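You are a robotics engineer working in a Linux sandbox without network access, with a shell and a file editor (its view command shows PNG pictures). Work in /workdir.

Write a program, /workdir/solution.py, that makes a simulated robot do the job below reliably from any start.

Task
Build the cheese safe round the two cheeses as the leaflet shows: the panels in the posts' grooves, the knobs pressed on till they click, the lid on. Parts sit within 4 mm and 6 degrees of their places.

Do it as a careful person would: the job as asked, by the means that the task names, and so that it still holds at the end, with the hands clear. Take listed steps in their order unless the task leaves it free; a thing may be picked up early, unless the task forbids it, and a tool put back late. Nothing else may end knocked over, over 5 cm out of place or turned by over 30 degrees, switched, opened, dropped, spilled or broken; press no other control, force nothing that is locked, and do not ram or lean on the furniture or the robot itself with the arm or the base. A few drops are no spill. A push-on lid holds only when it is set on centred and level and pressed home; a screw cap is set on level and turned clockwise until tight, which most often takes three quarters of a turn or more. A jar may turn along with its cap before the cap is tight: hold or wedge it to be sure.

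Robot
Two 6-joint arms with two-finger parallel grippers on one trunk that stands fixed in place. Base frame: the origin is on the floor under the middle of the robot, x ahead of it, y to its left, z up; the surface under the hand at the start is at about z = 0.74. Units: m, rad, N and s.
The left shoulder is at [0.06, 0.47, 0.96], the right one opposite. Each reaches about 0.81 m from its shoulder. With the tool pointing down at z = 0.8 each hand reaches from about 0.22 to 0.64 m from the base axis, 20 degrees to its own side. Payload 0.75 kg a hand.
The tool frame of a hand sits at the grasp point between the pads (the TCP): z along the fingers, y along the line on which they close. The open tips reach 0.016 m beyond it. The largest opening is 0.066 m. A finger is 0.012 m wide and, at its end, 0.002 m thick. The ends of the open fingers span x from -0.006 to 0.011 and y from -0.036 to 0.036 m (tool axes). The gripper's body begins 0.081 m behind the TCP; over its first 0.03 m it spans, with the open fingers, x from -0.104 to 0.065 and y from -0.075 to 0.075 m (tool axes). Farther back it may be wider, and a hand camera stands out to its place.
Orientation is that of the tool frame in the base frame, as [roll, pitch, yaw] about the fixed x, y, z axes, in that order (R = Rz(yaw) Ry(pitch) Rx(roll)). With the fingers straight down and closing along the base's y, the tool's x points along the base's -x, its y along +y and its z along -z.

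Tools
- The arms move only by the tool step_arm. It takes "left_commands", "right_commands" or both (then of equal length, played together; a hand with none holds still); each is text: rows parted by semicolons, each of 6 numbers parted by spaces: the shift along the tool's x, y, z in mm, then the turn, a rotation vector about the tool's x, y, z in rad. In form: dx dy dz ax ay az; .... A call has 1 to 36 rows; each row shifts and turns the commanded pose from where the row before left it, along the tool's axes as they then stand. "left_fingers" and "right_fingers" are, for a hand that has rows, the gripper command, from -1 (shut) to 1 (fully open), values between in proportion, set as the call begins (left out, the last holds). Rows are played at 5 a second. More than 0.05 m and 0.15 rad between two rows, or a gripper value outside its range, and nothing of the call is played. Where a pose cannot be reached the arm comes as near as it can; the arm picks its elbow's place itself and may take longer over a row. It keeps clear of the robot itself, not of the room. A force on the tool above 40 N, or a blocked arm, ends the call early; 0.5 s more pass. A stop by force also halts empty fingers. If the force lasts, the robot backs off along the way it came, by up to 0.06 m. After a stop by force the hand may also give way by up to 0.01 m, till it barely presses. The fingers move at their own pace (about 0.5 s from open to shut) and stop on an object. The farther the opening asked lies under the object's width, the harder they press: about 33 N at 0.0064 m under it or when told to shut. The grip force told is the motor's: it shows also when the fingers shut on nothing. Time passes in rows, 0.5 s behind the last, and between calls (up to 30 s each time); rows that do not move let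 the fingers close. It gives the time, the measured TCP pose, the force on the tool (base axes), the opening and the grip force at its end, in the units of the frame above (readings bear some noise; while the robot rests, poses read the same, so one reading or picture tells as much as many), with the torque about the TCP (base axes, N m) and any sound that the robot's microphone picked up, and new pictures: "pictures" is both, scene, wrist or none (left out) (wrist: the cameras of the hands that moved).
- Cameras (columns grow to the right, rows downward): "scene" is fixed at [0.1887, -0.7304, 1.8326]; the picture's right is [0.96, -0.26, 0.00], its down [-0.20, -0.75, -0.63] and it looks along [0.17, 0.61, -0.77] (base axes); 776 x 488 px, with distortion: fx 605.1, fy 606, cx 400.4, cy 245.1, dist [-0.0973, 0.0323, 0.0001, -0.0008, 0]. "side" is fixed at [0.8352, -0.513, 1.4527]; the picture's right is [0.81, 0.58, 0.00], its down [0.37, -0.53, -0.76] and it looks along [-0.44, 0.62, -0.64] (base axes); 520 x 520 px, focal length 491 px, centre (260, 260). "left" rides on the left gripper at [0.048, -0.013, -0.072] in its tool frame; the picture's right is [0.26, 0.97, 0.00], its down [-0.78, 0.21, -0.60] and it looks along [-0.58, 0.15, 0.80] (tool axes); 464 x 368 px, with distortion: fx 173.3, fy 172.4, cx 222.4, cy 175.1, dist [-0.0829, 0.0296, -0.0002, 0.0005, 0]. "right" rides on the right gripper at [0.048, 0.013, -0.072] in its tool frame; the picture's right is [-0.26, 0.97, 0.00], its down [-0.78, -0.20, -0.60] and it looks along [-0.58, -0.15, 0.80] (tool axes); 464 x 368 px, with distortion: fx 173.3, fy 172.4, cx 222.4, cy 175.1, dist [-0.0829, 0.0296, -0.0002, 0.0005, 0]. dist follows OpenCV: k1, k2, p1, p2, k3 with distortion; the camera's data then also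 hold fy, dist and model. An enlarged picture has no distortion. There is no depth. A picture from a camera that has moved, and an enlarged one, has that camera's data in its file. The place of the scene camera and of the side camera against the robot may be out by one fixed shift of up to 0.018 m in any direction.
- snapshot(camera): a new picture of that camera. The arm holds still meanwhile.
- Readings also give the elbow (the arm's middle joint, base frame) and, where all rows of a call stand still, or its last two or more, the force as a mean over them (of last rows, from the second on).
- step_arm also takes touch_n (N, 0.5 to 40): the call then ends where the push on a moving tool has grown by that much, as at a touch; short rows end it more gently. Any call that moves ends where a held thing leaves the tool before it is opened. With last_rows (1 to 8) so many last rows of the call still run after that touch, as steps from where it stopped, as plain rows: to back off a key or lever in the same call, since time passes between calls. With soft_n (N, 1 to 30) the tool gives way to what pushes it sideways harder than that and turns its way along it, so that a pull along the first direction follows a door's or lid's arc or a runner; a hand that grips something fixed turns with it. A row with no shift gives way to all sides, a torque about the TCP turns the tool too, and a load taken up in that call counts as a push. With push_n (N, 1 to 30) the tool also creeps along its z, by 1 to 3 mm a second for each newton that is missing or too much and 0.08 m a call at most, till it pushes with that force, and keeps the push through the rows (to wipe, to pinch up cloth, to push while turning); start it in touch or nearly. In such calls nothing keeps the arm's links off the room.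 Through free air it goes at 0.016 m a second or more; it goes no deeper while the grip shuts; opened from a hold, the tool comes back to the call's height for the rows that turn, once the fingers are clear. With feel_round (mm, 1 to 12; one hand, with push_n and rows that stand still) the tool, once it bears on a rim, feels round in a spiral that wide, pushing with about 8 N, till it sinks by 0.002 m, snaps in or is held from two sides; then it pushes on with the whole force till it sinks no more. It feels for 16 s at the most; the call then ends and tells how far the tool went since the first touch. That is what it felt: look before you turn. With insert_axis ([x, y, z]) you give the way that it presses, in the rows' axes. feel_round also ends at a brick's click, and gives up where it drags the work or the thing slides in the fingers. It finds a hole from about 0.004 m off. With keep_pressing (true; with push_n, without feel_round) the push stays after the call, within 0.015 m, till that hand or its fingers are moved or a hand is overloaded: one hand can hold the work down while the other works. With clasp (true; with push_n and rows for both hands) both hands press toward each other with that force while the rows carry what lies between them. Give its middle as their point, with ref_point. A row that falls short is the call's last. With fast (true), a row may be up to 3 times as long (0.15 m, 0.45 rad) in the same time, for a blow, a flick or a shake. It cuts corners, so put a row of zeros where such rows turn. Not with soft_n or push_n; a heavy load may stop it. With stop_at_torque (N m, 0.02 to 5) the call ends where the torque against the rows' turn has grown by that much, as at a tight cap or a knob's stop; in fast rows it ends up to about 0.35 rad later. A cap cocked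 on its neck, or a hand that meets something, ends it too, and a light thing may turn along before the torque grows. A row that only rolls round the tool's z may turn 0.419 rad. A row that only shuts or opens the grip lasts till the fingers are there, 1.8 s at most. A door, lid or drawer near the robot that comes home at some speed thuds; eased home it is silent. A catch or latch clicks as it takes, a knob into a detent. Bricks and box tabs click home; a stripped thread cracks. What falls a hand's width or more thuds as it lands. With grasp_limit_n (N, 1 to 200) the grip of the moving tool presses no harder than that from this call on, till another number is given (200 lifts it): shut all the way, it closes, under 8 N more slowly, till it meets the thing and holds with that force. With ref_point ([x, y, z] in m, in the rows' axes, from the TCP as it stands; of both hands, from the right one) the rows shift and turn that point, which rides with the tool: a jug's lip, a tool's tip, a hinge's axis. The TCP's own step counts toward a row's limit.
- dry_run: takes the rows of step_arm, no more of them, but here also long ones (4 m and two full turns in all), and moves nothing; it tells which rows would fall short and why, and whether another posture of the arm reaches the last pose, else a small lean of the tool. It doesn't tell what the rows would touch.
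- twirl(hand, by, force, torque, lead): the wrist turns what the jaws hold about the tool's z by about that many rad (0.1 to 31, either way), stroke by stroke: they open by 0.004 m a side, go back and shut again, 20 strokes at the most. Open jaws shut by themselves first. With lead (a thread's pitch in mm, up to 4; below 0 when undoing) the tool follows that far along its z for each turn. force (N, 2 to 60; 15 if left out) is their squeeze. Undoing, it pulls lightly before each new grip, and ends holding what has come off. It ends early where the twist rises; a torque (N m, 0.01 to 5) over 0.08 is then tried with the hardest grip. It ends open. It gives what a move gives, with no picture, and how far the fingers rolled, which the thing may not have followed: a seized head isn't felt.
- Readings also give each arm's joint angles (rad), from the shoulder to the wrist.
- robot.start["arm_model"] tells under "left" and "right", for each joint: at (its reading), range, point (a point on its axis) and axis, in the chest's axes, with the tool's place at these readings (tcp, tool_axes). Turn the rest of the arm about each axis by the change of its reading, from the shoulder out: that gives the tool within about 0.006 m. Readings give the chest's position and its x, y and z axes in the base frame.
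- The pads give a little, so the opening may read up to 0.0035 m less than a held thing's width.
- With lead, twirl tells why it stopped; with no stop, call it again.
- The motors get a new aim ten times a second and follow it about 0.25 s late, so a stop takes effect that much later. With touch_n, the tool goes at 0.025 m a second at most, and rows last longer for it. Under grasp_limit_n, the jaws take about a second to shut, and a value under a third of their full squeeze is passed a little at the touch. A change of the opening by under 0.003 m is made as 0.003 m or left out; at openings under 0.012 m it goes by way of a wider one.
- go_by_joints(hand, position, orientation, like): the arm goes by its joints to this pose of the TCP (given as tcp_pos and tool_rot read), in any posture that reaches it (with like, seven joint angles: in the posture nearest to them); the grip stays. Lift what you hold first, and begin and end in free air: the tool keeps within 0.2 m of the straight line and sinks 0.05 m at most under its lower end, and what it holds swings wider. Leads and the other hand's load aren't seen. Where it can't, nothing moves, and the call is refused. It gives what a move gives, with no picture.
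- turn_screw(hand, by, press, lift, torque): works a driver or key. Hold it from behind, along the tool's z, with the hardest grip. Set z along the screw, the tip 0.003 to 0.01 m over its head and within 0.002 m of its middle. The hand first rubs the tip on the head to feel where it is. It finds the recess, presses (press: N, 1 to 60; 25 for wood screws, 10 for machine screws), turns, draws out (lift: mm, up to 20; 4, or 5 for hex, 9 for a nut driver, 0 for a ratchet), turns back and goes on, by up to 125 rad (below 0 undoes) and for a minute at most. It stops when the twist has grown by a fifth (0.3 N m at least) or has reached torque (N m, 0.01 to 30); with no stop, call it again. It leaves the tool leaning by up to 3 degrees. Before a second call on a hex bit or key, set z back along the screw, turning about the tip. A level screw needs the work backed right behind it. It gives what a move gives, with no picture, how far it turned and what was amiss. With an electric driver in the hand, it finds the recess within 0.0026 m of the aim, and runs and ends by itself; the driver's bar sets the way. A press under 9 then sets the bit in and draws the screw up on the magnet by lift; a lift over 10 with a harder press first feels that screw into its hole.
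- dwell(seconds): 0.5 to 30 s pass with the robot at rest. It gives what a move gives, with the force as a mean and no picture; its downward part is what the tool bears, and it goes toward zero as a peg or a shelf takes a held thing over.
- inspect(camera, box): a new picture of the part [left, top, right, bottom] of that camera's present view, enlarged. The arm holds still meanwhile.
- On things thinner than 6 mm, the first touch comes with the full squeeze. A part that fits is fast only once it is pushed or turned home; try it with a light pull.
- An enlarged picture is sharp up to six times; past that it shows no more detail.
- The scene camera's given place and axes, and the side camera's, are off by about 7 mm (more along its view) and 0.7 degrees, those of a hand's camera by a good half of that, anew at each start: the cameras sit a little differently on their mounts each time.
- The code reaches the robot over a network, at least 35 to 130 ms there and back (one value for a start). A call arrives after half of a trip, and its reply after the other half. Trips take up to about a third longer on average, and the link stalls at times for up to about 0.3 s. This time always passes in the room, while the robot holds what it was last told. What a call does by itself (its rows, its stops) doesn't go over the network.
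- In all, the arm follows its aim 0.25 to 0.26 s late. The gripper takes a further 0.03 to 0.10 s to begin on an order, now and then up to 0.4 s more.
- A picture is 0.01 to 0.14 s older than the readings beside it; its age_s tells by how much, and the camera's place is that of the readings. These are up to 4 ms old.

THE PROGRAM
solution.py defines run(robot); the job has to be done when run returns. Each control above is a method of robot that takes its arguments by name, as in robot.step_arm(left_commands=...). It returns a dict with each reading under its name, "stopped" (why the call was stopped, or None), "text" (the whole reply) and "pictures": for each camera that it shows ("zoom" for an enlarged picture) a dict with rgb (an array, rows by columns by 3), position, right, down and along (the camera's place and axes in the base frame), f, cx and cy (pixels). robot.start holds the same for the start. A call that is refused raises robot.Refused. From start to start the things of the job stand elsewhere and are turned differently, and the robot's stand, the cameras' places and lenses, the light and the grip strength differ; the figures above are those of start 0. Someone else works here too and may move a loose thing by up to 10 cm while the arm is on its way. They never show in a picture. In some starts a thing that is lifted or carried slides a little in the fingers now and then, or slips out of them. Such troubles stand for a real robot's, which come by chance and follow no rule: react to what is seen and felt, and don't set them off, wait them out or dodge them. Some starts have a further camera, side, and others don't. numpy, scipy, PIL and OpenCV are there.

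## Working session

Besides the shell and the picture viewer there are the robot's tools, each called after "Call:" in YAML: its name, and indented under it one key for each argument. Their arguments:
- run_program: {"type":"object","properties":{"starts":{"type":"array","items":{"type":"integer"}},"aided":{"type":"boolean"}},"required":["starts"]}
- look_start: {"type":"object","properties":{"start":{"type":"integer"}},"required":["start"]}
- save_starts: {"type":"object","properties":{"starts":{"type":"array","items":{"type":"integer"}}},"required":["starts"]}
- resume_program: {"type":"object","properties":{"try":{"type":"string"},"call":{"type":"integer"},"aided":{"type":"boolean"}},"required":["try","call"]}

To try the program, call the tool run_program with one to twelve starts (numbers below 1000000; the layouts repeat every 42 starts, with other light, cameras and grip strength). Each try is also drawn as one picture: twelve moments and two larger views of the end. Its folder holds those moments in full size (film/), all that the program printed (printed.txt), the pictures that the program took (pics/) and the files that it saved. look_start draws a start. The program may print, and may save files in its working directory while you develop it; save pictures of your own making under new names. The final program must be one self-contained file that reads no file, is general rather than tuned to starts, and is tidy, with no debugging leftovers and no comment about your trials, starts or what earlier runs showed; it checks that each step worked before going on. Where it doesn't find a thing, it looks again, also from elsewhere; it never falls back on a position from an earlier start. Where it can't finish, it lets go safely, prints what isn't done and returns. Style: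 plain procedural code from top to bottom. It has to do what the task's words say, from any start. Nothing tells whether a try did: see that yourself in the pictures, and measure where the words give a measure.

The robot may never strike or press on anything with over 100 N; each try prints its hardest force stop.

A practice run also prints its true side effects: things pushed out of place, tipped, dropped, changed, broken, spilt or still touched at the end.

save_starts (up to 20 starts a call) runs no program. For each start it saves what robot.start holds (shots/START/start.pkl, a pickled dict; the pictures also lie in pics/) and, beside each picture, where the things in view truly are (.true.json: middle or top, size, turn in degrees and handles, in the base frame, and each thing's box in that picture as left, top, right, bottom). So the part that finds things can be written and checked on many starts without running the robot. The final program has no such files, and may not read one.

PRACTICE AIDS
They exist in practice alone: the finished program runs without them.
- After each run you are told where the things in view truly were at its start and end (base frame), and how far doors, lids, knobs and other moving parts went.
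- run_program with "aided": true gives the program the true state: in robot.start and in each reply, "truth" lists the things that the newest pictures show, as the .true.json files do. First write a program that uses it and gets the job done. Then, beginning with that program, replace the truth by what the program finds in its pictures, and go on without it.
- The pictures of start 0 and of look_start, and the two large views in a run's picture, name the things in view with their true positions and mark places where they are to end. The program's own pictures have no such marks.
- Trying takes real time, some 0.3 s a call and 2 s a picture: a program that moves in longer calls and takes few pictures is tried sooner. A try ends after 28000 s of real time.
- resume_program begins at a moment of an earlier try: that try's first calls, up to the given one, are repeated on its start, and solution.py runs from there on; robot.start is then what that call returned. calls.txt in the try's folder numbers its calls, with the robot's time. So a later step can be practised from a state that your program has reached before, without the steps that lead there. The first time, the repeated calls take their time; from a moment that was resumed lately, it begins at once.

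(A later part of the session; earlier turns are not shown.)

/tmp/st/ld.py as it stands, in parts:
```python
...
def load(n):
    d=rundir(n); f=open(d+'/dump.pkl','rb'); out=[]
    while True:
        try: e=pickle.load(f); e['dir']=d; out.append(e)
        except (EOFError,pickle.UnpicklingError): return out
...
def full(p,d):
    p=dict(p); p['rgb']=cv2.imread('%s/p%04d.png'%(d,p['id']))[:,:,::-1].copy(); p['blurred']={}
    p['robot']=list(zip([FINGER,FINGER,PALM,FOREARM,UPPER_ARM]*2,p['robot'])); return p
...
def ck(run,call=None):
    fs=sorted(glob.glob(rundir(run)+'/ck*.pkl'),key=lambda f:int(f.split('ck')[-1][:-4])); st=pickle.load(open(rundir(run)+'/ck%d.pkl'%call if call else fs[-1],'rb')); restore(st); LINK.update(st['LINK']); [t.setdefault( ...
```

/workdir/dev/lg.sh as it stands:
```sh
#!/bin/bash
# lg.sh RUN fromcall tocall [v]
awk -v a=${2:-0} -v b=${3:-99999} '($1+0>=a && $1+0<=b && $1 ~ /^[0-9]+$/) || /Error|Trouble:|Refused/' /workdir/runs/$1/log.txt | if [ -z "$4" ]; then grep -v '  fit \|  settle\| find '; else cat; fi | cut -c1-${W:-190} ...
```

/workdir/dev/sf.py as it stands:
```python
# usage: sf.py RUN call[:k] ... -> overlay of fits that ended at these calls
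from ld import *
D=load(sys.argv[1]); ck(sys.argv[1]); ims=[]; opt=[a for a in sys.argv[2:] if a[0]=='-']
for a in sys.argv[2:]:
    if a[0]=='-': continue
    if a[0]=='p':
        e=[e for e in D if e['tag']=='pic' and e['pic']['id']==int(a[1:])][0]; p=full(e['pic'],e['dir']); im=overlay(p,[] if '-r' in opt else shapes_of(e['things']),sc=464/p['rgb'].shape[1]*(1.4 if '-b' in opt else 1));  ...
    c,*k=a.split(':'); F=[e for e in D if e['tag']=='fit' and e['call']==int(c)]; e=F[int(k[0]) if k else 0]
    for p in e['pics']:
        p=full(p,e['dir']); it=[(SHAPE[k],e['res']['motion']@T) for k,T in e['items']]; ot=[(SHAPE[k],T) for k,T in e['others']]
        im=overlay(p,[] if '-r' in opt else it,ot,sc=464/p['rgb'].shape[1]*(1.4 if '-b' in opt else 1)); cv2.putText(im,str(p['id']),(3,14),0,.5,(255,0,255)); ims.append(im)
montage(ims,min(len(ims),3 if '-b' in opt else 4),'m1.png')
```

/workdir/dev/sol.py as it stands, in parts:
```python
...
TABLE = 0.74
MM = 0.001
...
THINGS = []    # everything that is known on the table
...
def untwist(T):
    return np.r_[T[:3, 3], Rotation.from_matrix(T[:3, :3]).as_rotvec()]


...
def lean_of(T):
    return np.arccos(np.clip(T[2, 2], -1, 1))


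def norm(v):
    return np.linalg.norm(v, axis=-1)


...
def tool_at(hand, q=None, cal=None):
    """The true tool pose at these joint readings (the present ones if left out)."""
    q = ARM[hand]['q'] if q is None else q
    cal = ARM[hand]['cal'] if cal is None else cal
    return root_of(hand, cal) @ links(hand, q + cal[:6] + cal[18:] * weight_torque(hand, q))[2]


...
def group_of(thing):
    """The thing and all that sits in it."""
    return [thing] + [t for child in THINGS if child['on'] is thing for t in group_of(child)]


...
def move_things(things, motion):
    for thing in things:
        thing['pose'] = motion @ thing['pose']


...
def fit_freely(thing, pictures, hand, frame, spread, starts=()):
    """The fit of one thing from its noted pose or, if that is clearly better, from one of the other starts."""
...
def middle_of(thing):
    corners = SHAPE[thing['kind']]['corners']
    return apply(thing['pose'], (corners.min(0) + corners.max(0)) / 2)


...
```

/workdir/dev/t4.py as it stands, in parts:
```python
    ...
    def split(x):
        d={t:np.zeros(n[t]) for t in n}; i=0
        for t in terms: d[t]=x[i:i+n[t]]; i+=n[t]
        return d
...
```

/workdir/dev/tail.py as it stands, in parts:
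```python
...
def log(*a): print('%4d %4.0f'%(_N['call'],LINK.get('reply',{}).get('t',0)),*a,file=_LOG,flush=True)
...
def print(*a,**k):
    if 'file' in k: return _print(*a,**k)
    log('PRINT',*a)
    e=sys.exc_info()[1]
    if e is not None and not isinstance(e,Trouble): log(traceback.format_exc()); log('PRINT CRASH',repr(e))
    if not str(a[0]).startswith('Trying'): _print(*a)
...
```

```bash
cd /workdir && W=150 bash dev/lg.sh 033_start220 815 828 v | cut -c1-170 | grep -v "fit knob\|fit lid\|fit frame"; cat dev/src/50_motion.py; cd dev; cat > t73.py <<'EOF'
from ld import *
D=load(sys.argv[1]); ck(sys.argv[1]); a,b=map(int,sys.argv[2:4])
for e in D:
    if e['tag']=='step' and a<=e['call']<=b:
        T=tool_at(e['hand'],e['q']); A=tool_at(e['hand'],e['aim'])
        print(e['call'],e['hand'][0],np.round(T[:3,3]*1000,1),'aim-',np.round((A-T)[:3,3]*1000,1),'F',e['F'],'w %.1f'%(e['w']*1000),'z',np.round(T[:3,2],2))
EOF
python t73.py 033_start220 828 851; python sf.py 033_start220 830:1 842 p844 p846 p852 p854
```

```text
 817 1159 fit base 8 [815, 816, 817] m0.75 s0.76 c0.81 n1772 [ 0.4 -0.2 -0.8 0.2 1.6 0.1]
 817 1159 fit panel 1 [815, 816] m0.86 s0.86 c0.91 n664 [ 0. 0.2 0. -1.7 5.8 3. ]
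 817 1159 seated panel [ 0. -0. -0. 0. -0. -0.]
 817 1159 ===== panel cpu 121 wall 1222
 817 1159 approach left panel [472.1 -11.4 744.6] tilt 30
 822 1169 fit base 8 [822] m0.81 s0.82 c0.84 n566 [-0.9 2. 0.7 -0.5 -0.1 0.9]
 822 1169 fit panel_rack 2 [821] m0.75 s0.86 c0.85 n519 [ 0.2 0.3 0.6 0.1 0.2 -0.9]
 822 1169 fit post_rack 1 [822] m0.00 s0.00 c0.00 n0 [0. 0. 0. 0. 0. 0.]
 822 1169 fit post_rack 1 [821] m0.00 s0.00 c0.00 n0 [0. 0. 0. 0. 0. 0.]
 824 1169 fit panel_rack 2 [823, 824] m0.73 s0.88 c0.85 n771 [ 0.3 0.8 1.2 0.3 -1.3 -4.4]
 824 1169 fit panel 1 [823] m0.91 s0.91 c0.99 n296 [ -0.7 0.5 2.9 -51.2 -19.1 -26.1]
 828 1174 settle [0.6 0. 0.2 2. 1. 2.6]
# ---------------------------------------------------------------- moving

PARK = {'left': downward((0.22, 0.56, 1.08), 0.3), 'right': downward((0.22, -0.56, 1.08), -0.3)}


def friction_lag(hand, q, way):
    """How far the command has to lead each joint that moves the given way (1 or -1)."""
    load = abs(weight_torque(hand, q)[1])
    ahead = np.array([0.003, 0.008 - 0.0017 * load, 0.004, 0.004, 0.004, 0.004]) + ARM[hand]['lag'][0]
    back = np.array([-0.003, -0.014 - 0.0037 * load, -0.011, -0.004, -0.004, -0.004]) + ARM[hand]['lag'][1]
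    return np.where(way > 0, ahead, back)


def send(hand, aims, fingers=None, **options):
    """Commands a series of joint aims, one row each.  Tells whether they were all played."""
    arm, rows = ARM[hand], []
    last = arm['command']
    for aim in aims:
        T = links(hand, aim)[2]
        whole = untwist(inv(last) @ T)
        n = int(max(norm(whole[:3]) / 0.048, norm(whole[3:]) / 0.145)) + 1
        rows += [between(last, T, (k + 1) / n) for k in range(n)]
        last = T
    if fingers is not None:
        options[hand + '_fingers'] = float(np.clip(2 * fingers / OPENING - 1, -1, 1))
    for first in range(0, len(rows), 36):
        poses = [arm['command']] + rows[first:first + 36]
        steps = [untwist(inv(A) @ B) for A, B in zip(poses, poses[1:])]
        options[hand + '_commands'] = ';'.join('%.4f %.4f %.4f %.6f %.6f %.6f' % (*s[:3] / MM, *s[3:]) for s in steps)
        reply = take_readings(LINK['robot'].step_arm(**options))
        if reply['stopped'] or 'out of reach' in reply['text']:
            arm.update(command=read_tool(reply, hand), aim=arm['q'], stopped=(reply['stopped'] or 'out of reach').split(';')[0])
            anchor(hand, arm['q'] + (friction_lag(hand, arm['q'], 1) + friction_lag(hand, arm['q'], -1)) / 2)
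            return False
        arm['command'] = poses[-1]
    arm['aim'] = aims[-1]
    return True


def anchor(hand, q):
    """Goes by joints to q; after that the robot's commanded pose is known exactly."""
    T = links(hand, q)[2]
    angles = Rotation.from_matrix(T[:3, :3]).as_euler('xyz')
    try:
        reply = take_readings(LINK['robot'].go_by_joints(
            hand=hand, position=T[:3, 3].tolist(), orientation=angles.tolist(), like=np.insert(q, 2, 0).tolist()))
    except LINK['robot'].Refused:
        return
    ARM[hand].update(command=read_tool(reply, hand) if reply['stopped'] else T, aim=ARM[hand]['q'] if reply['stopped'] else q)


def follow(hand, path, learn=True, **options):
    """Moves through joint vectors, one a row, leading each joint by its friction.  Tells whether it got through."""
    arm = ARM[hand]
    start = mark = arm['q']
    aim, way, aims = arm['aim'], np.zeros(6), []
    for q in path:
        moves = np.abs(q - mark) > 0.0008
        way = np.where(moves, np.sign(q - mark), way)
        lag = friction_lag(hand, q, way)
        if len(path) == 1:
            lag = way * np.maximum(way * lag - 0.0015, way * (aim - mark))
        aim, mark = np.where(moves, q + lag, aim), np.where(moves, q, mark)
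        aims.append(aim)
    if not send(hand, aims + [aim], **options):
        return False
    if learn:
        surplus = np.clip(aim - arm['q'] - friction_lag(hand, arm['q'], way), -0.008, 0.008)
        for side, sign in enumerate((1, -1)):
            arm['lag'][side] += 0.3 * surplus * ((way == sign) & (np.abs(arm['q'] - start) > 0.004))
        arm['lag'] = np.clip(arm['lag'], -0.012, 0.012)
    return True


def rest(hand, rows=1, **options):
    return send(hand, [ARM[hand]['aim']] * rows, **options)


def travel_of(hand, a, b):
    """Roughly how far the hand and what it holds sweep between two joint vectors."""
    return float(norm((a - b) * (0.5, 0.55, 0.45, 0.25, 0.3, 0.17)))


def straight(hand, A, B, step):
    """Joint vectors along the straight line from one tool pose to another, or None if it leaves the reach."""
    whole = untwist(inv(A) @ B)
    n = int(max(norm(whole[:3]), 0.2 * norm(whole[3:])) / step) + 1
    path = [joints_for(hand, between(A, B, (k + 1) / n), 0.08) for k in range(n)]
    return None if any(q is None for q in path) else path


def glide(hand, T, step=0.012, **options):
    """Moves the tool straight to T.  Tells whether it got through without a stop."""
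    path = straight(hand, tool_at(hand), T, step)
    if path is None:
        raise Trouble('a straight move is out of reach')
    return follow(hand, path, **options)


def withdraw(hand, way, step=0.008):
    """Shifts the tool away from its work.  Where that leaves the reach, its back leans towards the shoulder meanwhile."""
    T = tool_at(hand)
    axis = unit(np.cross((0, 0, 1), SHOULDER[hand] - T[:3, 3]))
    for lean in (0, 0.05, 0.1, 0.2, 0.3):
        path = straight(hand, T, pose(Rotation.from_rotvec(lean * axis).as_matrix() @ T[:3, :3], T[:3, 3] + way), step)
        if path:
            return follow(hand, path)
    raise Trouble('the %s hand cannot draw back' % hand)


def settle(hand, T, points=np.zeros((1, 3)), within=0.8 * MM, tries=5):
    """Nudges the joints till the given points of the tool frame lie where they do with the tool at T."""
    for _ in range(tries):
        miss = (apply(tool_at(hand), points) - apply(T, points)) * (1, 1, 0.6)
        if norm(miss).max() < within or not glide(hand, T):
            return


# ---------------------------------------------------------------- keeping clear

def obstacles(hand):
    """The solids that a hand has to keep clear of."""
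    things = [t for t in THINGS if t is not ARM[hand]['held']]
    return solids(shapes_of(things) + list(ROOM.values()) + arm_shapes(OTHER[hand]))


def hand_points(width, load=None, grip=None):
    """Skin points in the tool frame: of the hand at this opening, and of a thing held at the pose grip."""
    items = finger_shapes(np.eye(4), width) + [(PALM, np.eye(4))]
    if load is not None:
        items.append((SHAPE[load['kind']], grip))
    return np.concatenate([apply(T, shape['points']) for shape, T in items])


def room_at(hand, q, points, scene):
    forearm = apply(links(hand, q)[1], FOREARM['points'])
    return min(clearance(apply(tool_at(hand, q), points), scene), clearance(forearm, scene))


def find_route(hand, goal, width, wish=0.022):
    """Joint vectors to pass on straight joint moves that lead to goal, if possible wish clear of everything."""
    arm, scene = ARM[hand], obstacles(hand)
    points = hand_points(width, arm['held'], arm['grip'])
    ends = [(q, room_at(hand, q, points, scene)) for q in (arm['q'], goal)]

    def clear(a, b):
        n = int(travel_of(hand, a, b) / 0.015) + 1
        for share in sorted(np.arange(1, n + 1) / n, key=lambda s: (s * 7.3) % 1):
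            q = a + (b - a) * share
            need = min([wish] + [room - 0.003 + 0.15 * max(0, travel_of(hand, q, end) - 0.04) for end, room in ends])
            if room_at(hand, q, points, scene) < need:
                return False
        return True

    if clear(arm['q'], goal):
        return [goal]
    trees, random = ([[arm['q']]], [[goal]]), np.random.default_rng(0)
    for attempt in range(260):
        own, other = trees[attempt % 2], trees[1 - attempt % 2]
        branch = own[random.integers(len(own))] if attempt > 60 else own[0]
        T = tool_at(hand, branch[-1])
        step = random.uniform((-0.03, -0.03, 0.01), (0.03, 0.03, min(0.18, 0.025 + 0.005 * attempt)))
        step += unit((SHOULDER[hand] - T[:3, 3]) * (1, 1, 0)) * random.uniform(-0.02, 0.12) * (attempt > 14)
        q = joints_for(hand, shift(*step) @ T if attempt % 10 < 8 else T @ shift(z=-random.uniform(0.02, 0.08)))
        if q is None or not clear(branch[-1], q):
            continue
        own.append(branch + [q])
        for match in sorted(other, key=lambda b: travel_of(hand, q, b[-1]) - 3 * tool_at(hand, b[-1])[2, 3])[:2]:
            if clear(q, match[-1]):
                route = own[-1] + match[::-1]
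                return (route[::-1] if attempt % 2 else route)[1:]
    if wish > 0.01:
        return find_route(hand, goal, width, 0.008)
    raise Trouble('no free way for the %s arm' % hand)


def travel(hand, T, fingers=None):
    """Takes the tool through free air to T, setting off and arriving gently."""
    arm, goal = ARM[hand], joints_for(hand, T, 0.08)
    if goal is None:
        raise Trouble('out of reach for the %s arm' % hand)
    route = np.array([arm['q']] + find_route(hand, goal, max(arm['width'], fingers or 0)))
    marks = np.r_[0, np.cumsum([travel_of(hand, a, b) + 1e-9 for a, b in zip(route, route[1:])])]
    path, done = [], 0.0
    while done < marks[-1]:
        done += min(0.024 if arm['held'] else 0.034, 0.006 + 0.6 * done, 0.005 + 0.45 * (marks[-1] - done))
        path.append(np.array([np.interp(done, marks, column) for column in route.T]))
    if not follow(hand, path, fingers=fingers):
        raise Trouble('the %s arm was stopped: %s' % (hand, arm['stopped']))
    if norm(untwist(inv(T) @ tool_at(hand)) * (1, 1, 1, 0.2, 0.2, 0.2)) > 0.03:
        anchor(hand, arm['q'])
        raise Trouble('the %s arm did not arrive' % hand)


def park(hand):
    if norm(tool_at(hand)[:3, 3] - PARK[hand][:3, 3]) > 0.05:
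        travel(hand, PARK[hand])
828 l [471.1   3.5 872.7] aim- [ 5.1 -2.6 33.9] F [15.8, -14.7, -2.1] w 21.7 z [ 0.01 -0.49 -0.87]
829 l [471.2   3.6 872.6] aim- [ 5.  -2.7 34. ] F [7.2, -7.1, -4.3] w 21.7 z [ 0.01 -0.49 -0.87]
831 l [470.6  -1.8 863.9] aim- [ 4.  -1.9  7.8] F [-15.6, 12.8, -0.2] w 21.7 z [-0.06 -0.49 -0.87]
832 l [470.5  -7.1 853.5] aim- [ 1.7 -4.3  8.2] F [-13.7, 13.5, 1.5] w 21.7 z [-0.06 -0.49 -0.87]
833 l [471.   -7.5 853.5] aim- [ 1.3 -3.9  8.2] F [-13.0, 12.6, 1.2] w 5.0 z [-0.06 -0.49 -0.87]
834 l [470.9  -7.6 853.5] aim- [ 1.3 -3.9  8.2] F [-11.8, 12.4, 1.1] w 5.0 z [-0.06 -0.49 -0.87]
835 l [469.   -5.1 862.7] aim- [ 5.1 -6.7 61.5] F [5.9, -5.8, -14.0] w 5.0 z [-0.08 -0.47 -0.88]
836 l [469.   -5.1 862.7] aim- [ 5.1 -6.7 61.5] F [5.5, -5.2, -13.1] w 5.1 z [-0.08 -0.47 -0.88]
837 l [469.6  -3.8 874.3] aim- [ 3.1 -5.4 45.9] F [-2.3, 2.8, -10.5] w 5.1 z [-0.09 -0.45 -0.89]
838 l [469.5  -3.8 874.2] aim- [ 3.2 -5.5 46. ] F [-1.3, 1.3, -9.3] w 5.1 z [-0.09 -0.45 -0.89]
839 l [469.   -2.3 882.2] aim- [ 3.4 -5.3 48.9] F [-0.5, 0.8, -12.1] w 5.1 z [-0.09 -0.44 -0.89]
840 l [469.   -2.3 882.2] aim- [ 3.4 -5.3 48.9] F [-0.8, -0.1, -11.7] w 5.1 z [-0.09 -0.44 -0.89]
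843 l [469.   -2.3 882.2] aim- [ 3.4 -5.3 48.9] F [0.0, -0.8, -11.9] w 5.1 z [-0.09 -0.44 -0.89]
848 l [470.5  -6.3 874.2] aim- [ 2.8 -3.1 22.2] F [3.9, -4.3, -1.0] w 4.8 z [-0.04 -0.46 -0.89]
849 l [470.5  -6.3 874.2] aim- [ 2.8 -3.1 22.2] F [2.8, -2.3, -1.6] w 4.8 z [-0.04 -0.46 -0.89]
850 l [469.7  -6.2 891.5] aim- [ 3.9 -4.  40.5] F [0.4, 0.2, -7.0] w 4.8 z [-0.04 -0.46 -0.89]
851 l [469.7  -6.2 891.5] aim- [ 3.9 -4.  40.5] F [0.3, -0.7, -6.5] w 4.8 z [-0.04 -0.46 -0.89]
```

View /workdir/dev/m1.png

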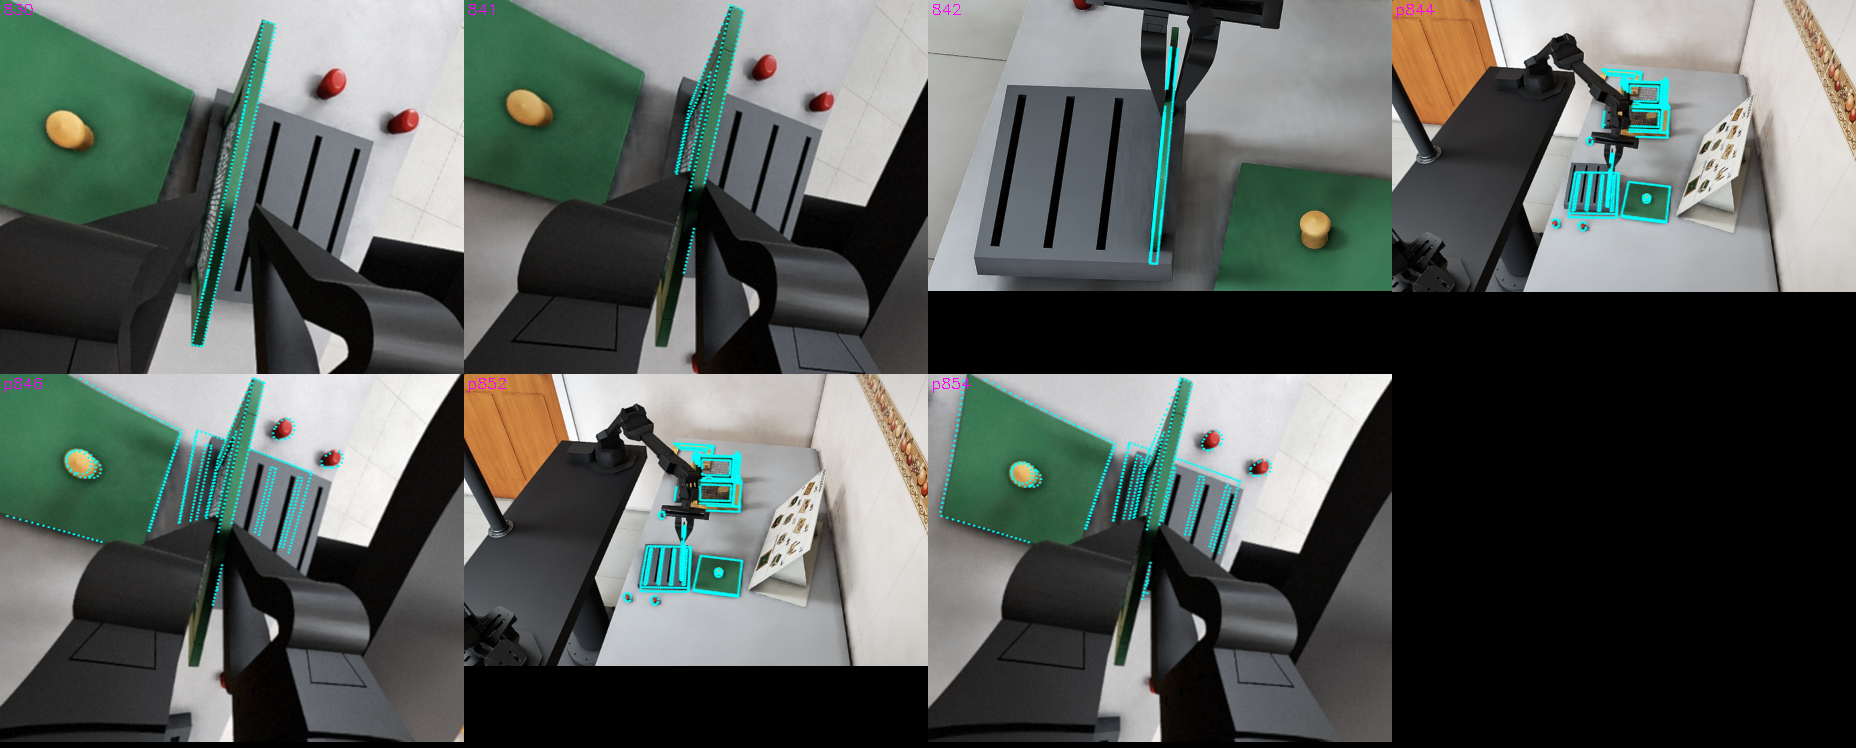

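```bash
cd /workdir/dev && cat > t74.py <<'EOF'
from ld import *
import re
rows=[]
for d in sorted(sum([glob.glob('/workdir/runs/'+a) for a in sys.argv[1:]],[])):
    run=d.split('/')[-1]; L=open(d+'/log.txt').read().split('\n'); kind=None; C=[]
    for l in L:
        w=l.split()
        if len(w)>4 and w[2]=='approach': kind=w[4]; z=l
        if len(w)>3 and w[2]=='closed' and kind in('panel','post'): C.append((int(w[0]),kind))
    if not C: continue
    D=load(run); ck(run); S={e['call']:e for e in D if e['tag']=='step'}; P=[e for e in D if e['tag']=='pic']
    for c,kind in C:
        if c+1 not in S: continue
        a,b=S[c],S[c+1]
        if a['hand']!=b['hand']: continue
        A,B=tool_at(a['hand'],a['q']),tool_at(b['hand'],b['q'])
        th=[e for e in P if e['call']>c][0]['things']; t=min([t for t in th if t['kind']==kind],key=lambda t:norm(middle_of(t)-B[:3,3])+(t['on'] is not None))
        rows.append(((B-A)[2,3]*1000,run,c,kind,b['F'][2],lean_of(t['pose']),norm((B-A)[:2,3])*1000,norm(untwist(inv(A)@B)[3:])))
for k in('post','panel'):
    R=sorted(r for r in rows if r[3]==k); print(k,len(R),np.percentile([r[0] for r in R],[5,25,50,75]),'lean',np.percentile([r[5] for r in R],[25,50,75,95]))
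    for r in R[:8]: print('  rise %.0f %s %d %s Fz %.0f lean %.3f aside %.1f turn %.3f'%r)
EOF
python t74.py '029_*' '031_*' '033_*'; grep -n "LIFT =\|LIFT,\? *=\|BACK\b.*=" src/*.py | head -3; grep -n "rack" src/20_shapes.py; cat src/87_right.py | sed -n '/^def slots_of/,/^def /p;/^def put_away/,/^def /p'
```

```text
post 112 [32.7  33.17 33.66 34.36] lean [0.   0.   0.01 0.01]
  rise 32 033_start231 675 post Fz -7 lean 0.007 aside 0.7 turn 0.005
  rise 32 029_start196 613 post Fz -8 lean 0.006 aside 0.2 turn 0.006
  rise 32 029_start185 623 post Fz -9 lean 0.004 aside 0.3 turn 0.006
  rise 33 033_start228 665 post Fz -8 lean 0.007 aside 0.5 turn 0.008
  rise 33 029_start175 767 post Fz -8 lean 0.013 aside 1.8 turn 0.007
  rise 33 029_start170 698 post Fz -8 lean 0.005 aside 0.9 turn 0.004
  rise 33 029_start171 626 post Fz -7 lean 0.010 aside 0.8 turn 0.005
  rise 33 033_start220 559 post Fz -8 lean 0.006 aside 0.7 turn 0.007
panel 119 [29.19 31.24 32.8  33.52] lean [0.02 0.02 0.03 0.09]
  rise -0 029_start185 580 panel Fz 1 lean 0.011 aside 57.0 turn 0.014
  rise 0 031_start227 626 panel Fz 1 lean 0.006 aside 58.1 turn 0.005
  rise 0 031_start227 516 panel Fz -2 lean 0.003 aside 62.3 turn 0.007
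  rise 1 029_start185 502 panel Fz -2 lean 0.008 aside 61.2 turn 0.006
  rise 9 033_start220 834 panel Fz -14 lean 0.175 aside 3.2 turn 0.032
  rise 29 033_start267 1064 panel Fz -6 lean 0.026 aside 1.8 turn 0.010
  rise 29 031_start222 927 panel Fz -8 lean 0.033 aside 1.9 turn 0.010
  rise 30 029_start207 1066 panel Fz -6 lean 0.027 aside 1.3 turn 0.012
src/70_plan.py:6:BACK, LIFT = 0.05, 0.034
src/70_plan.py:90:            poses = [T, T @ shift(z=-BACK), shift(z=rise) @ T]
134:def rack_shape(half_x, half_y, slots, slot_x, slot_y):
144:    saucer=saucer_shape(), post_rack=rack_shape(110, 25, POST_SLOTS, 7.5, 7.5),
145:    panel_rack=rack_shape(90, 78, PANEL_SLOTS, 79, 3.3),
def put_away(hand):
    """Sets the held thing into its rack or on the table.  If the grip does not allow that, the other hand takes it."""
    thing = ARM[hand]['held']
    if best_goal(hand, slots_of(thing), LIFT)[1] is not None:
        return set_into(hand, thing['home'][0], slots_of(thing), LIFT, 17 * MM)
    T = next_rest(hand) if thing['kind'] in TURNED_OVER else None
    if T is not None:
        return lay_down(hand, T)
    T = None if thing['home'] else standing_place(hand)
    if T is not None:
        return set_down(hand, T)
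    _, _, second, meeting = plan_passing(hand, thing, [(inv(ARM[hand]['grip']), 0)] * (thing['kind'] in PASSED_OVER))
    if second is not None:
        return hand_over(hand, thing, second, meeting)
    for T in resting_poses(hand, thing, [0])[:1]:
        return lay_down(hand, shift(*(T[:3, 3] - middle_of(thing))) @ thing['pose'])
    raise Trouble('there is no room to set the %s down' % thing['kind'])
```

```bash
cd /workdir/dev && cat > t75.py <<'EOF'
from ld import *
TILTS=[(0,0,0,*t,0) for t in ((0.05,0),(-0.05,0),(0,0.05),(0,-0.05))]; rows=[]
for d in sorted(sum([glob.glob('/workdir/runs/'+a) for a in sys.argv[1:]],[])):
    run=d.split('/')[-1]; D=load(run); ck(run); TH={e['pic']['id']:e['things'] for e in D if e['tag']=='pic' and e['pic']}; seen=set(); rel={}
    for e in D:
        if e['tag']=='fit' and e['items'][0][0]=='panel' and len(e['pics'])==1 and list(e['spread'])==[3*MM]*3+[0.04]*3 and e['call'] not in seen:
            seen.add(e['call']); THINGS[:]=TH[e['pics'][0]['id']]; T=e['items'][0][1]
            k=min([k for k,t in enumerate(THINGS) if t['kind']=='panel'],key=lambda k:norm((THINGS[k]['pose']-T)[:3,3])); t=THINGS[k]
            if not t['on'] or t['on']['kind']!='panel_rack': continue
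            move_things(group_of(t['on']),T@inv(t['pose']))
            if k in rel and e['call']-rel[k][0]<12: t['pose']=t['on']['pose']@rel[k][1]
            P=[full(p,e['dir']) for p in e['pics']]
            f=fit_freely(t,P,e['gauge'],t['pose'],[2*MM,0.8*MM,2*MM,0.05,0.02,0.012],TILTS); rel[k]=e['call'],inv(t['on']['pose'])@f['pose']
            old=e['res']['motion']@T; g=inv(T)@e['frame']
            rows.append((e['res']['match'],f['match'],lean_of(old),lean_of(f['pose']),abs((inv(old)@f['pose']@g-g)[1,3])*1000,abs((inv(t['on']['pose']@t['home'][1])@old)[1,3])*1e3))
            if rows[-1][2]>0.08 or rows[-1][4]>1 or f['match']<rows[-1][0]-0.1: print(run,e['call'],np.round(rows[-1],3))
print(len(rows)); print(np.percentile(rows,[5,50,95],axis=0))
EOF
python t75.py '033_*'
```

```text
033_start220 824 [0.91 0.44 0.06 0.01 0.26 6.85]
033_start220 830 [ 0.91  0.86  0.14  0.01  0.73 16.14]
033_start220 897 [0.85 0.54 0.07 0.06 0.29 1.04]
033_start231 861 [ 0.74  0.87  0.08  0.01  1.27 10.15]
033_start231 1045 [0.62 0.88 0.01 0.04 5.11 3.19]
033_start231 1048 [ 0.45  0.89  0.1   0.04  1.64 17.57]
033_start231 1326 [0.9  0.6  0.02 0.   0.05 0.09]
033_start232 638 [0.74 0.86 0.08 0.01 1.21 9.81]
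033_start234 775 [0.91 0.79 0.01 0.   0.03 0.7 ]
033_start234 960 [0.92 0.6  0.06 0.05 0.32 7.18]
033_start234 964 [ 0.89  0.67  0.1   0.04  0.75 12.08]
84
[[0.74 0.68 0.01 0.   0.01 0.04]
 [0.87 0.87 0.02 0.01 0.11 0.45]
 [0.91 0.89 0.08 0.04 0.75 9.58]]
```

```bash
cd /workdir/dev && sed -e "s/^            if rows\[-1\]\[2\]>0.08.*/            if e['call'] in (824,960,1326): ot=shapes_of(all_but([t])); ims+=[overlay(P[0],[(SHAPE['panel'],X)],ot,1.4) for X in (old,f['pose'])]; print({k:f[k] for k in('match','share','colour','count')},e['res']['share'],untwist(inv(t['on']['pose']@t['home'][1])@f['pose'])*1000,untwist(inv(t['on']['pose']@t['home'][1])@old)*1000)/" -e "s/rows=\[\]/rows=[]; ims=[]/" t75.py > t75b.py; echo "montage(ims[::2]+ims[1::2],3,'m1.png')" >> t75b.py; python t75b.py 033_start220 033_start231 033_start234
```

```text
{'match': np.float64(0.4401847475796752), 'share': np.float64(0.8668853086026065), 'colour': np.float64(0.8961429256162691), 'count': 330} 0.9129792985552306 [ 0.5   0.3  -1.22  4.48  7.77 -1.77] [ -1.28  -6.85  -2.74 -57.38  19.12  -2.94]
{'match': np.float64(0.605384236720214), 'share': np.float64(0.8736585179477623), 'colour': np.float64(0.8734306076089658), 'count': 338} 0.8920401207753875 [ 0.63 -0.17 -0.3  -2.82 -0.29 -0.17] [  2.22  -0.09  -1.47  -0.69 -16.3    1.23]
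{'match': np.float64(0.6015408725257254), 'share': np.float64(0.8649376250208073), 'colour': np.float64(0.885690298076242), 'count': 328} 0.9200226093864754 [-0.2  -0.18 -0.93 -2.6  46.12  5.92] [  1.14   7.18  -2.8   60.08 -12.57  -0.59]
28
[[ 0.61  0.56  0.01  0.    0.02  0.03]
 [ 0.88  0.87  0.02  0.01  0.12  0.72]
 [ 0.91  0.89  0.1   0.06  1.51 14.72]]
```

View /workdir/dev/m1.png

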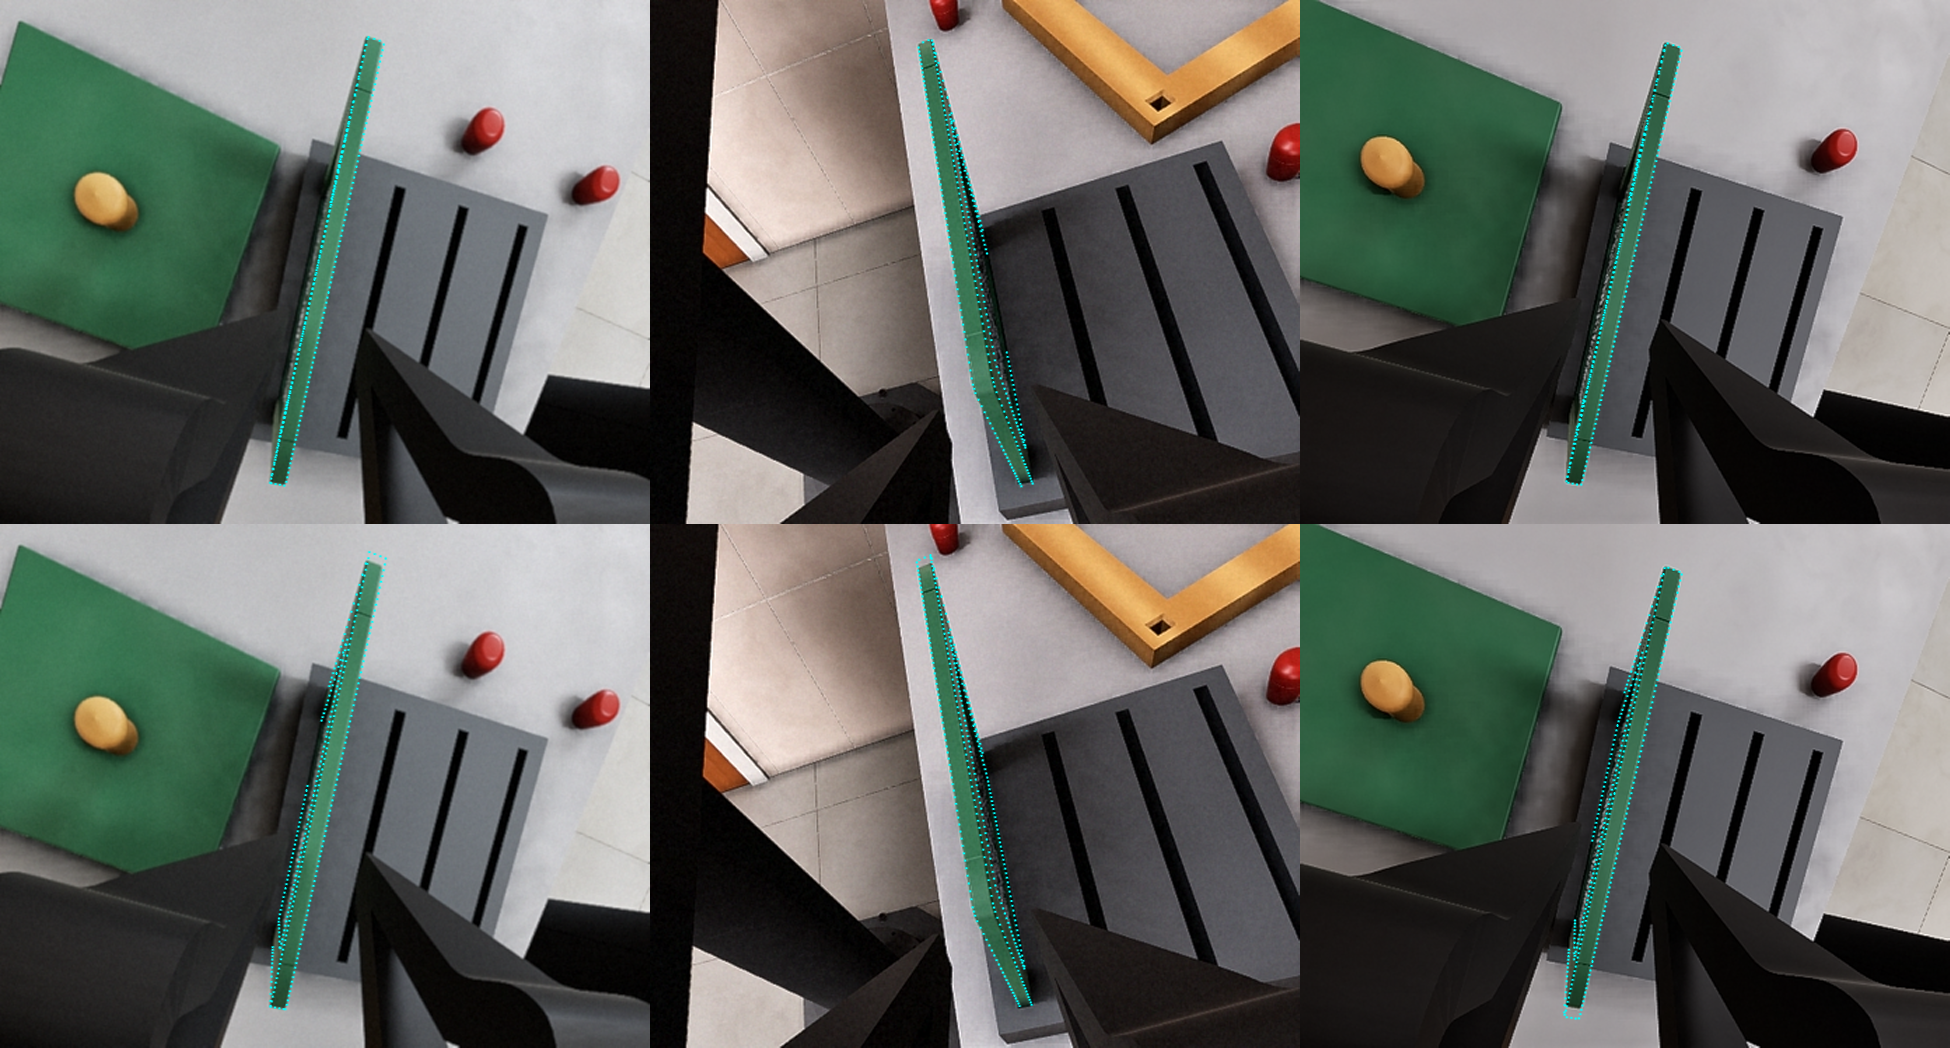

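```bash
cd /workdir/dev && sed -n '/^def panel_shape/,/^def /p;/^def rack_shape/,/^SHAPE/p' src/20_shapes.py; python - <<'EOF'
s=open('t75.py').read()
s=s.replace("TILTS=[(0,0,0,*t,0) for t in ((0.05,0),(-0.05,0),(0,0.05),(0,-0.05))]","TILTS=[(0,0,z*MM,0,0,0) for z in (-3,3)]+[(0,0,0,t,0,0) for t in (0.05,-0.05)]; Z=[]")
s=s.replace("[2*MM,0.8*MM,2*MM,0.05,0.02,0.012]","[3*MM,0.8*MM,3*MM,0.04,0.02,0.012]")
s=s.replace("            old=","            Z.append(np.r_[untwist(inv(t['on']['pose']@t['home'][1])@f['pose'])*1000,(t['on']['pose'][2,3]-TABLE)*1000])\n            old=")
s+="print(np.percentile(Z,[5,25,50,75,95],axis=0))\n"
open('t75.py','w').write(s)
EOF
python t75.py '033_*' '031_*'
```

```text
def panel_shape():
    """It stands on its lower edge, along x."""
    outline = lambda t: np.array([(x, z, t) for x, z in (
        (76, 0.2), (78.1, 2.5), (78.1, 112.5), (76, 114.8), (-76, 114.8), (-78.1, 112.5), (-78.1, 2.5), (-76, 0.2))])
    window = loft([square(60.4, t, (0, 57.5), 39.5) for t in (2.8, -2.8)], 1, -1)[:8]
    upright = rx(np.pi / 2).T
    green = np.concatenate([loft([outline(-2.8), outline(2.8)]), window]) @ upright
    return make_shape([np.r_[outline(-2.8), outline(2.8)] @ upright], [(GREEN, green)], 12, crease=0.5)


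def lid_shape():
def rack_shape(half_x, half_y, slots, slot_x, slot_y):
    edges = [loft([square(half_x, 0, half_y=half_y), square(half_x, 22, half_y=half_y)])]
    edges += [loft([square(slot_x, z, at, slot_y) for z in (22, 5)], 1)[:4] for at in slots]
    return make_shape([block((-half_x, -half_y, 0), (half_x, half_y, 22))], [(DARK, e) for e in edges], 20)


POST_SLOTS = [(x, 0) for x in (-84, -28, 28, 84)]
PANEL_SLOTS = [(0, y) for y in (-63, -21, 21, 63)]
SHAPE = dict(
031_start221 770 [ 0.69  0.83  0.1   0.01  1.34 11.53]
031_start224 764 [0.54 0.85 0.08 0.01 1.31 8.36]
031_start225 826 [0.66 0.87 0.08 0.01 0.88 9.36]
031_start225 911 [ 0.82  0.88  0.09  0.01  0.9  10.38]
031_start225 992 [0.9  0.69 0.02 0.01 0.02 0.51]
031_start248 893 [0.86 0.74 0.02 0.01 0.08 0.27]
033_start220 830 [ 0.91  0.88  0.14  0.01  0.72 16.14]
033_start231 861 [ 0.74  0.88  0.08  0.01  1.34 10.15]
033_start231 1045 [0.62 0.88 0.01 0.04 5.11 3.19]
033_start231 1048 [ 0.45  0.89  0.1   0.04  1.64 17.57]
033_start232 638 [0.74 0.86 0.08 0.01 1.32 9.81]
033_start234 964 [ 0.89  0.91  0.1   0.    0.66 12.08]
160
[[0.69 0.82 0.   0.   0.01 0.06]
 [0.87 0.87 0.02 0.01 0.07 0.49]
 [0.91 0.9  0.08 0.02 0.84 8.84]]
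[[ -2.13  -0.62  -2.78  -6.17 -12.57  -2.08  -0.96]
 [ -1.15  -0.29  -1.18  -2.89  -4.86  -0.19  -0.16]
 [  0.36   0.02  -0.28  -0.68  -0.4    0.74   0.46]
 [  1.53   0.27   0.27   2.11   4.12   1.96   1.63]
 [  2.19   0.54   0.77   5.51  10.14   3.28   2.76]]
```

```bash
cd /workdir && W=150 bash dev/lg.sh 033_start231 1038 1140 v | cut -c1-150 | grep -v "fit knob\|fit lid\|fit frame\| n0 "; W=150 bash dev/lg.sh 033_start231 1140 1330 | cut -c1-150 | grep -v "settle\|make_out"
```

```text
1043 1406 fit base 7 [1042] m0.79 s0.81 c0.71 n421 [ 2.1 0.2 0. 0. -0.2 1.5]
1043 1406 fit panel_rack 3 [1041] m0.79 s0.80 c0.76 n585 [ 0.2 0.7 1.5 0.6 -0.4 2.9]
1043 1406 fit post_rack 1 [1043] m0.91 s0.92 c0.93 n142 [ 0.7 1.5 0.4 -0.2 -0.1 -0.6]
1045 1406 fit panel_rack 3 [1044, 1045] m0.76 s0.78 c0.72 n991 [0.3 0.5 1.5 1.6 1.3 2.6]
1045 1406 fit panel 1 [1044] m0.62 s0.63 c0.56 n325 [ -0.2 -0. 0.9 36.3 -8.2 -22. ]
1045 1406 fit panel 1 [1044] m0.62 s0.63 c0.48 n336 [ -0.8 -4.6 0. 76.1 -4.3 -21.2]
1045 1406 fit panel 1 [1044] m0.65 s0.68 c0.85 n311 [ 0. -1.1 1.4 -10.7 -15.2 53.7]
1045 1406 fit panel 1 [1044] m0.48 s0.62 c0.57 n336 [ 0.9 -1.2 1.1 21.7 3.6 -33.1]
1045 1406 fit panel 1 [1044] m0.60 s0.60 c0.65 n285 [ 1. -0.2 0.6 59.2 9.6 -13.3]
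1046 1408 settle [ 0.5 1. -0. -2.4 2.4 -4.3]
1048 1409 fit panel_rack 3 [1048] m0.76 s0.79 c0.84 n545 [ 0.3 0. 1.1 0.4 0.5 -1.3]
1048 1409 fit panel 1 [1048] m0.45 s0.71 c0.88 n296 [ -0.9 -0.7 2.2 19.3 -10.1 26.8]
1048 1409 fit panel 1 [1048] m0.88 s0.87 c0.76 n331 [ -1. -3.9 -1.4 -13.3 5.4 -83.2]
1050 1412 lower 0.0 [ 0.9 0.2 -0.8 -7.3 -0.8 -5.4] F [ 2.2 -0.1 4.5]
1050 1412 settle [ 0.9 0.2 -0.8 -7.3 -0.8 -5.4]
1052 1415 closed 4.7 33.0
1057 1418 fit panel 1 [1055, 1056, 1057] m0.88 s0.88 c0.86 n1176 [ -0.5 -0.2 0.9 -4.3 5.4 -12.9]
1057 1418 grip moved 1.9 w 4.7
1057 1418 hand_over [270. 0. 950.] tilt 15
1062 1426 fit panel 1 [1060, 1061, 1062] m0.89 s0.89 c0.93 n1258 [ 0.1 -0.1 -0.6 -2.2 0.3 -1.5]
1062 1426 grip moved 0.7 w 4.7
1062 1426 approach left panel [269.7 -1.7 947.8] tilt 15
1067 1437 fit panel 1 [1067] m0.81 s0.83 c0.99 n402 [ 0.3 -0.5 0.7 -4.2 9.6 -3.4]
1068 1438 settle [ 0.5 0.5 -0.7 0.8 1.3 1.5]
1070 1439 fit panel 1 [1070] m0.86 s0.85 c0.99 n418 [-0.4 0.1 -0.4 -0.7 6.3 -1. ]
1072 1442 lower 0.0 [0.5 0.2 0.2 0.4 0.2 3.3] F [ 0.3 -0.2 4. ]
1072 1442 settle [0.5 0.2 0.2 0.4 0.2 3.3]
1074 1444 closed 4.7 33.1
1081 1455 fit panel 1 [1079, 1080, 1081] m0.88 s0.89 c0.96 n1246 [ 0.5 -0.3 0.3 1.1 -19.6 5.4]
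1081 1455 grip moved 2.6 w 4.7
1081 1455 set_into left
1081 1455 ===== set cpu 559 wall 1994
1087 1466 fit panel 1 [1085, 1086, 1087] m0.86 s0.88 c0.90 n798 [ 5.7 -0.6 8.9 -7.6 -1.8 3.1]
1087 1466 grip moved 10.7 w 4.7
1088 1466 fit base 7 [1085, 1086, 1087, 1088] m0.69 s0.71 c0.76 n2175 [ 0.4 1. -0.9 2.3 -2. 0.1]
1088 1466 fit panel 1 [1085, 1086, 1087, 1088] m0.84 s0.87 c0.84 n1146 [-3.4 0.3 2.2 1.3 -3.8 -1.2]
1094 1474 settle [ 0.5 0.2 0.1 -6.2 0.6 3.2]
1098 1475 fit panel 1 [1096, 1097, 1098] m0.88 s0.88 c0.91 n792 [ -1.2 0.2 0.5 5.9 252.4 -3.5]
1098 1475 grip moved 34.1 w 4.7
1099 1475 fit base 7 [1096, 1097, 1098, 1099] m0.70 s0.72 c0.78 n2053 [ 0.1 -0.1 -1.4 1.3 -1.8 0.3]
1099 1475 fit panel 1 [1096, 1097, 1098, 1099] m0.85 s0.86 c0.86 n1109 [-0.5 -0.1 -0.5 -0.7 -0.6 -1.2]
1103 1481 settle [ 0.5 -0.2 0.7 -1.4 2.4 4.5]
1121 1508 lower 0.0 [-1.2 0.2 0.4 -1.5 -0.5 2.7] F [1.8 1.1 4.5]
1129 1513 fit base 8 [1126, 1127, 1128, 1129] m0.30 s0.33 c0.40 n2386 [ 0.4 -2.3 -1.9 0.6 0.6 -19.2]
1129 1513 fit base 1 [1126, 1127, 1128, 1129] m0.30 s0.33 c0.46 n1496 [ -4.4 -2.3 -1.1 0.2 -0.4 -43.6]
1129 1513 fit base 8 [1126, 1127, 1128, 1129] m0.44 s0.44 c0.44 n2181 [-3.1 -9.7 -6.1 4.9 -0.4 95.3]
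1132 1513 fit base 8 [1130, 1132, 1131] m0.61 s0.71 c0.65 n1386 [ -0.4 0.2 -0.5 -1. 0. -15.5]
1132 1513 find base 0.12 [491.1 475.6 739.5] 95.3
1132 1513 PRINT Trying again: the base has moved.
1132 1513 ===== recover cpu 564 wall 2090
1136 1513 fit base 8 [1133] m0.73 s0.75 c0.61 n351 [ 0.8 -0.6 0.2 0. -0.3 -5.2]
1136 1513 fit panel_rack 2 [1136] m0.90 s0.90 c0.89 n456 [-0.7 1.2 0.2 -0.1 -1.3 -1. ]
1136 1513 fit post_rack 1 [1136] m0.92 s0.92 c0.94 n142 [ 0.6 1.6 0.6 -0.1 -0.1 -1.1]
1143 1525 PRINT Trying again: the panel does not sit right.
1143 1525 ===== recover cpu 565 wall 2099
1147 1525 find_again panel
1169 1564 FOUND panel [419.5 475.1 828.2] lean 90 askew True on None TRUE None
1169 1564 approach left panel [423. 417.7 828.3] tilt 60
1183 1586 lower 0.0 [-0.3 0.1 -0.3 2.3 -1.5 5.2] F [1. 1.4 4.5]
1185 1588 closed 4.9 33.2
1190 1591 grip moved 2.8 w 4.7
1190 1591 put_away left
1190 1591 set_into left
1190 1591 ===== set cpu 578 wall 2155
1197 1611 grip moved 1.3 w 4.7
1203 1614 grip moved 1.4 w 4.7
1212 1625 lower 0.0 [ 1.9 0.1 1.4 0.8 4.5 -0.5] F [-7.9 10.6 4.1]
1215 1629 ===== panel cpu 581 wall 2190
1217 1641 approach right panel [ 403. -221.4 747.9] tilt 55
1223 1648 STOCK moved [('base', array([475.1, 472.3, 740.3]))]
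1223 1648 PRINT Trying again: the base has moved.
1223 1648 ===== recover cpu 585 wall 2205
1227 1648 ===== panel cpu 585 wall 2208
1227 1648 approach right panel [ 403. -221.4 747.9] tilt 55
1240 1662 lower 0.0 [ 1.1 0.9 -0.1 0.4 -1.3 -2.2] F [-8.7 -2. 4.6]
1244 1666 closed 4.7 33.7
1249 1669 grip moved 2.4 w 4.7
1249 1669 hand_over [270. 0. 950.] tilt 15
1254 1677 grip moved 0.7 w 4.7
1254 1677 approach left panel [269.7 -2.2 948.8] tilt 15
1267 1697 lower 0.0 [-0.1 -0.2 -0.6 0.8 2.6 4.6] F [ 1.2 -1.2 5.3]
1269 1699 closed 4.7 33.0
1276 1710 grip moved 0.6 w 4.7
1276 1710 set_into left
1276 1710 ===== set cpu 589 wall 2259
1282 1722 grip moved 0.2 w 4.7
1289 1727 grip moved 0.5 w 4.7
1309 1755 lower 0.0 [-0.4 0.9 -1.1 -1.5 1.9 -0.6] F [ 1.3 -0.1 4.4]
1317 1760 seated panel [ 0. -0. 0. 0. 0. -0.]
1317 1760 ===== panel cpu 592 wall 2326
1318 1768 approach right panel [ 362.7 -220. 746.3] tilt 55
```

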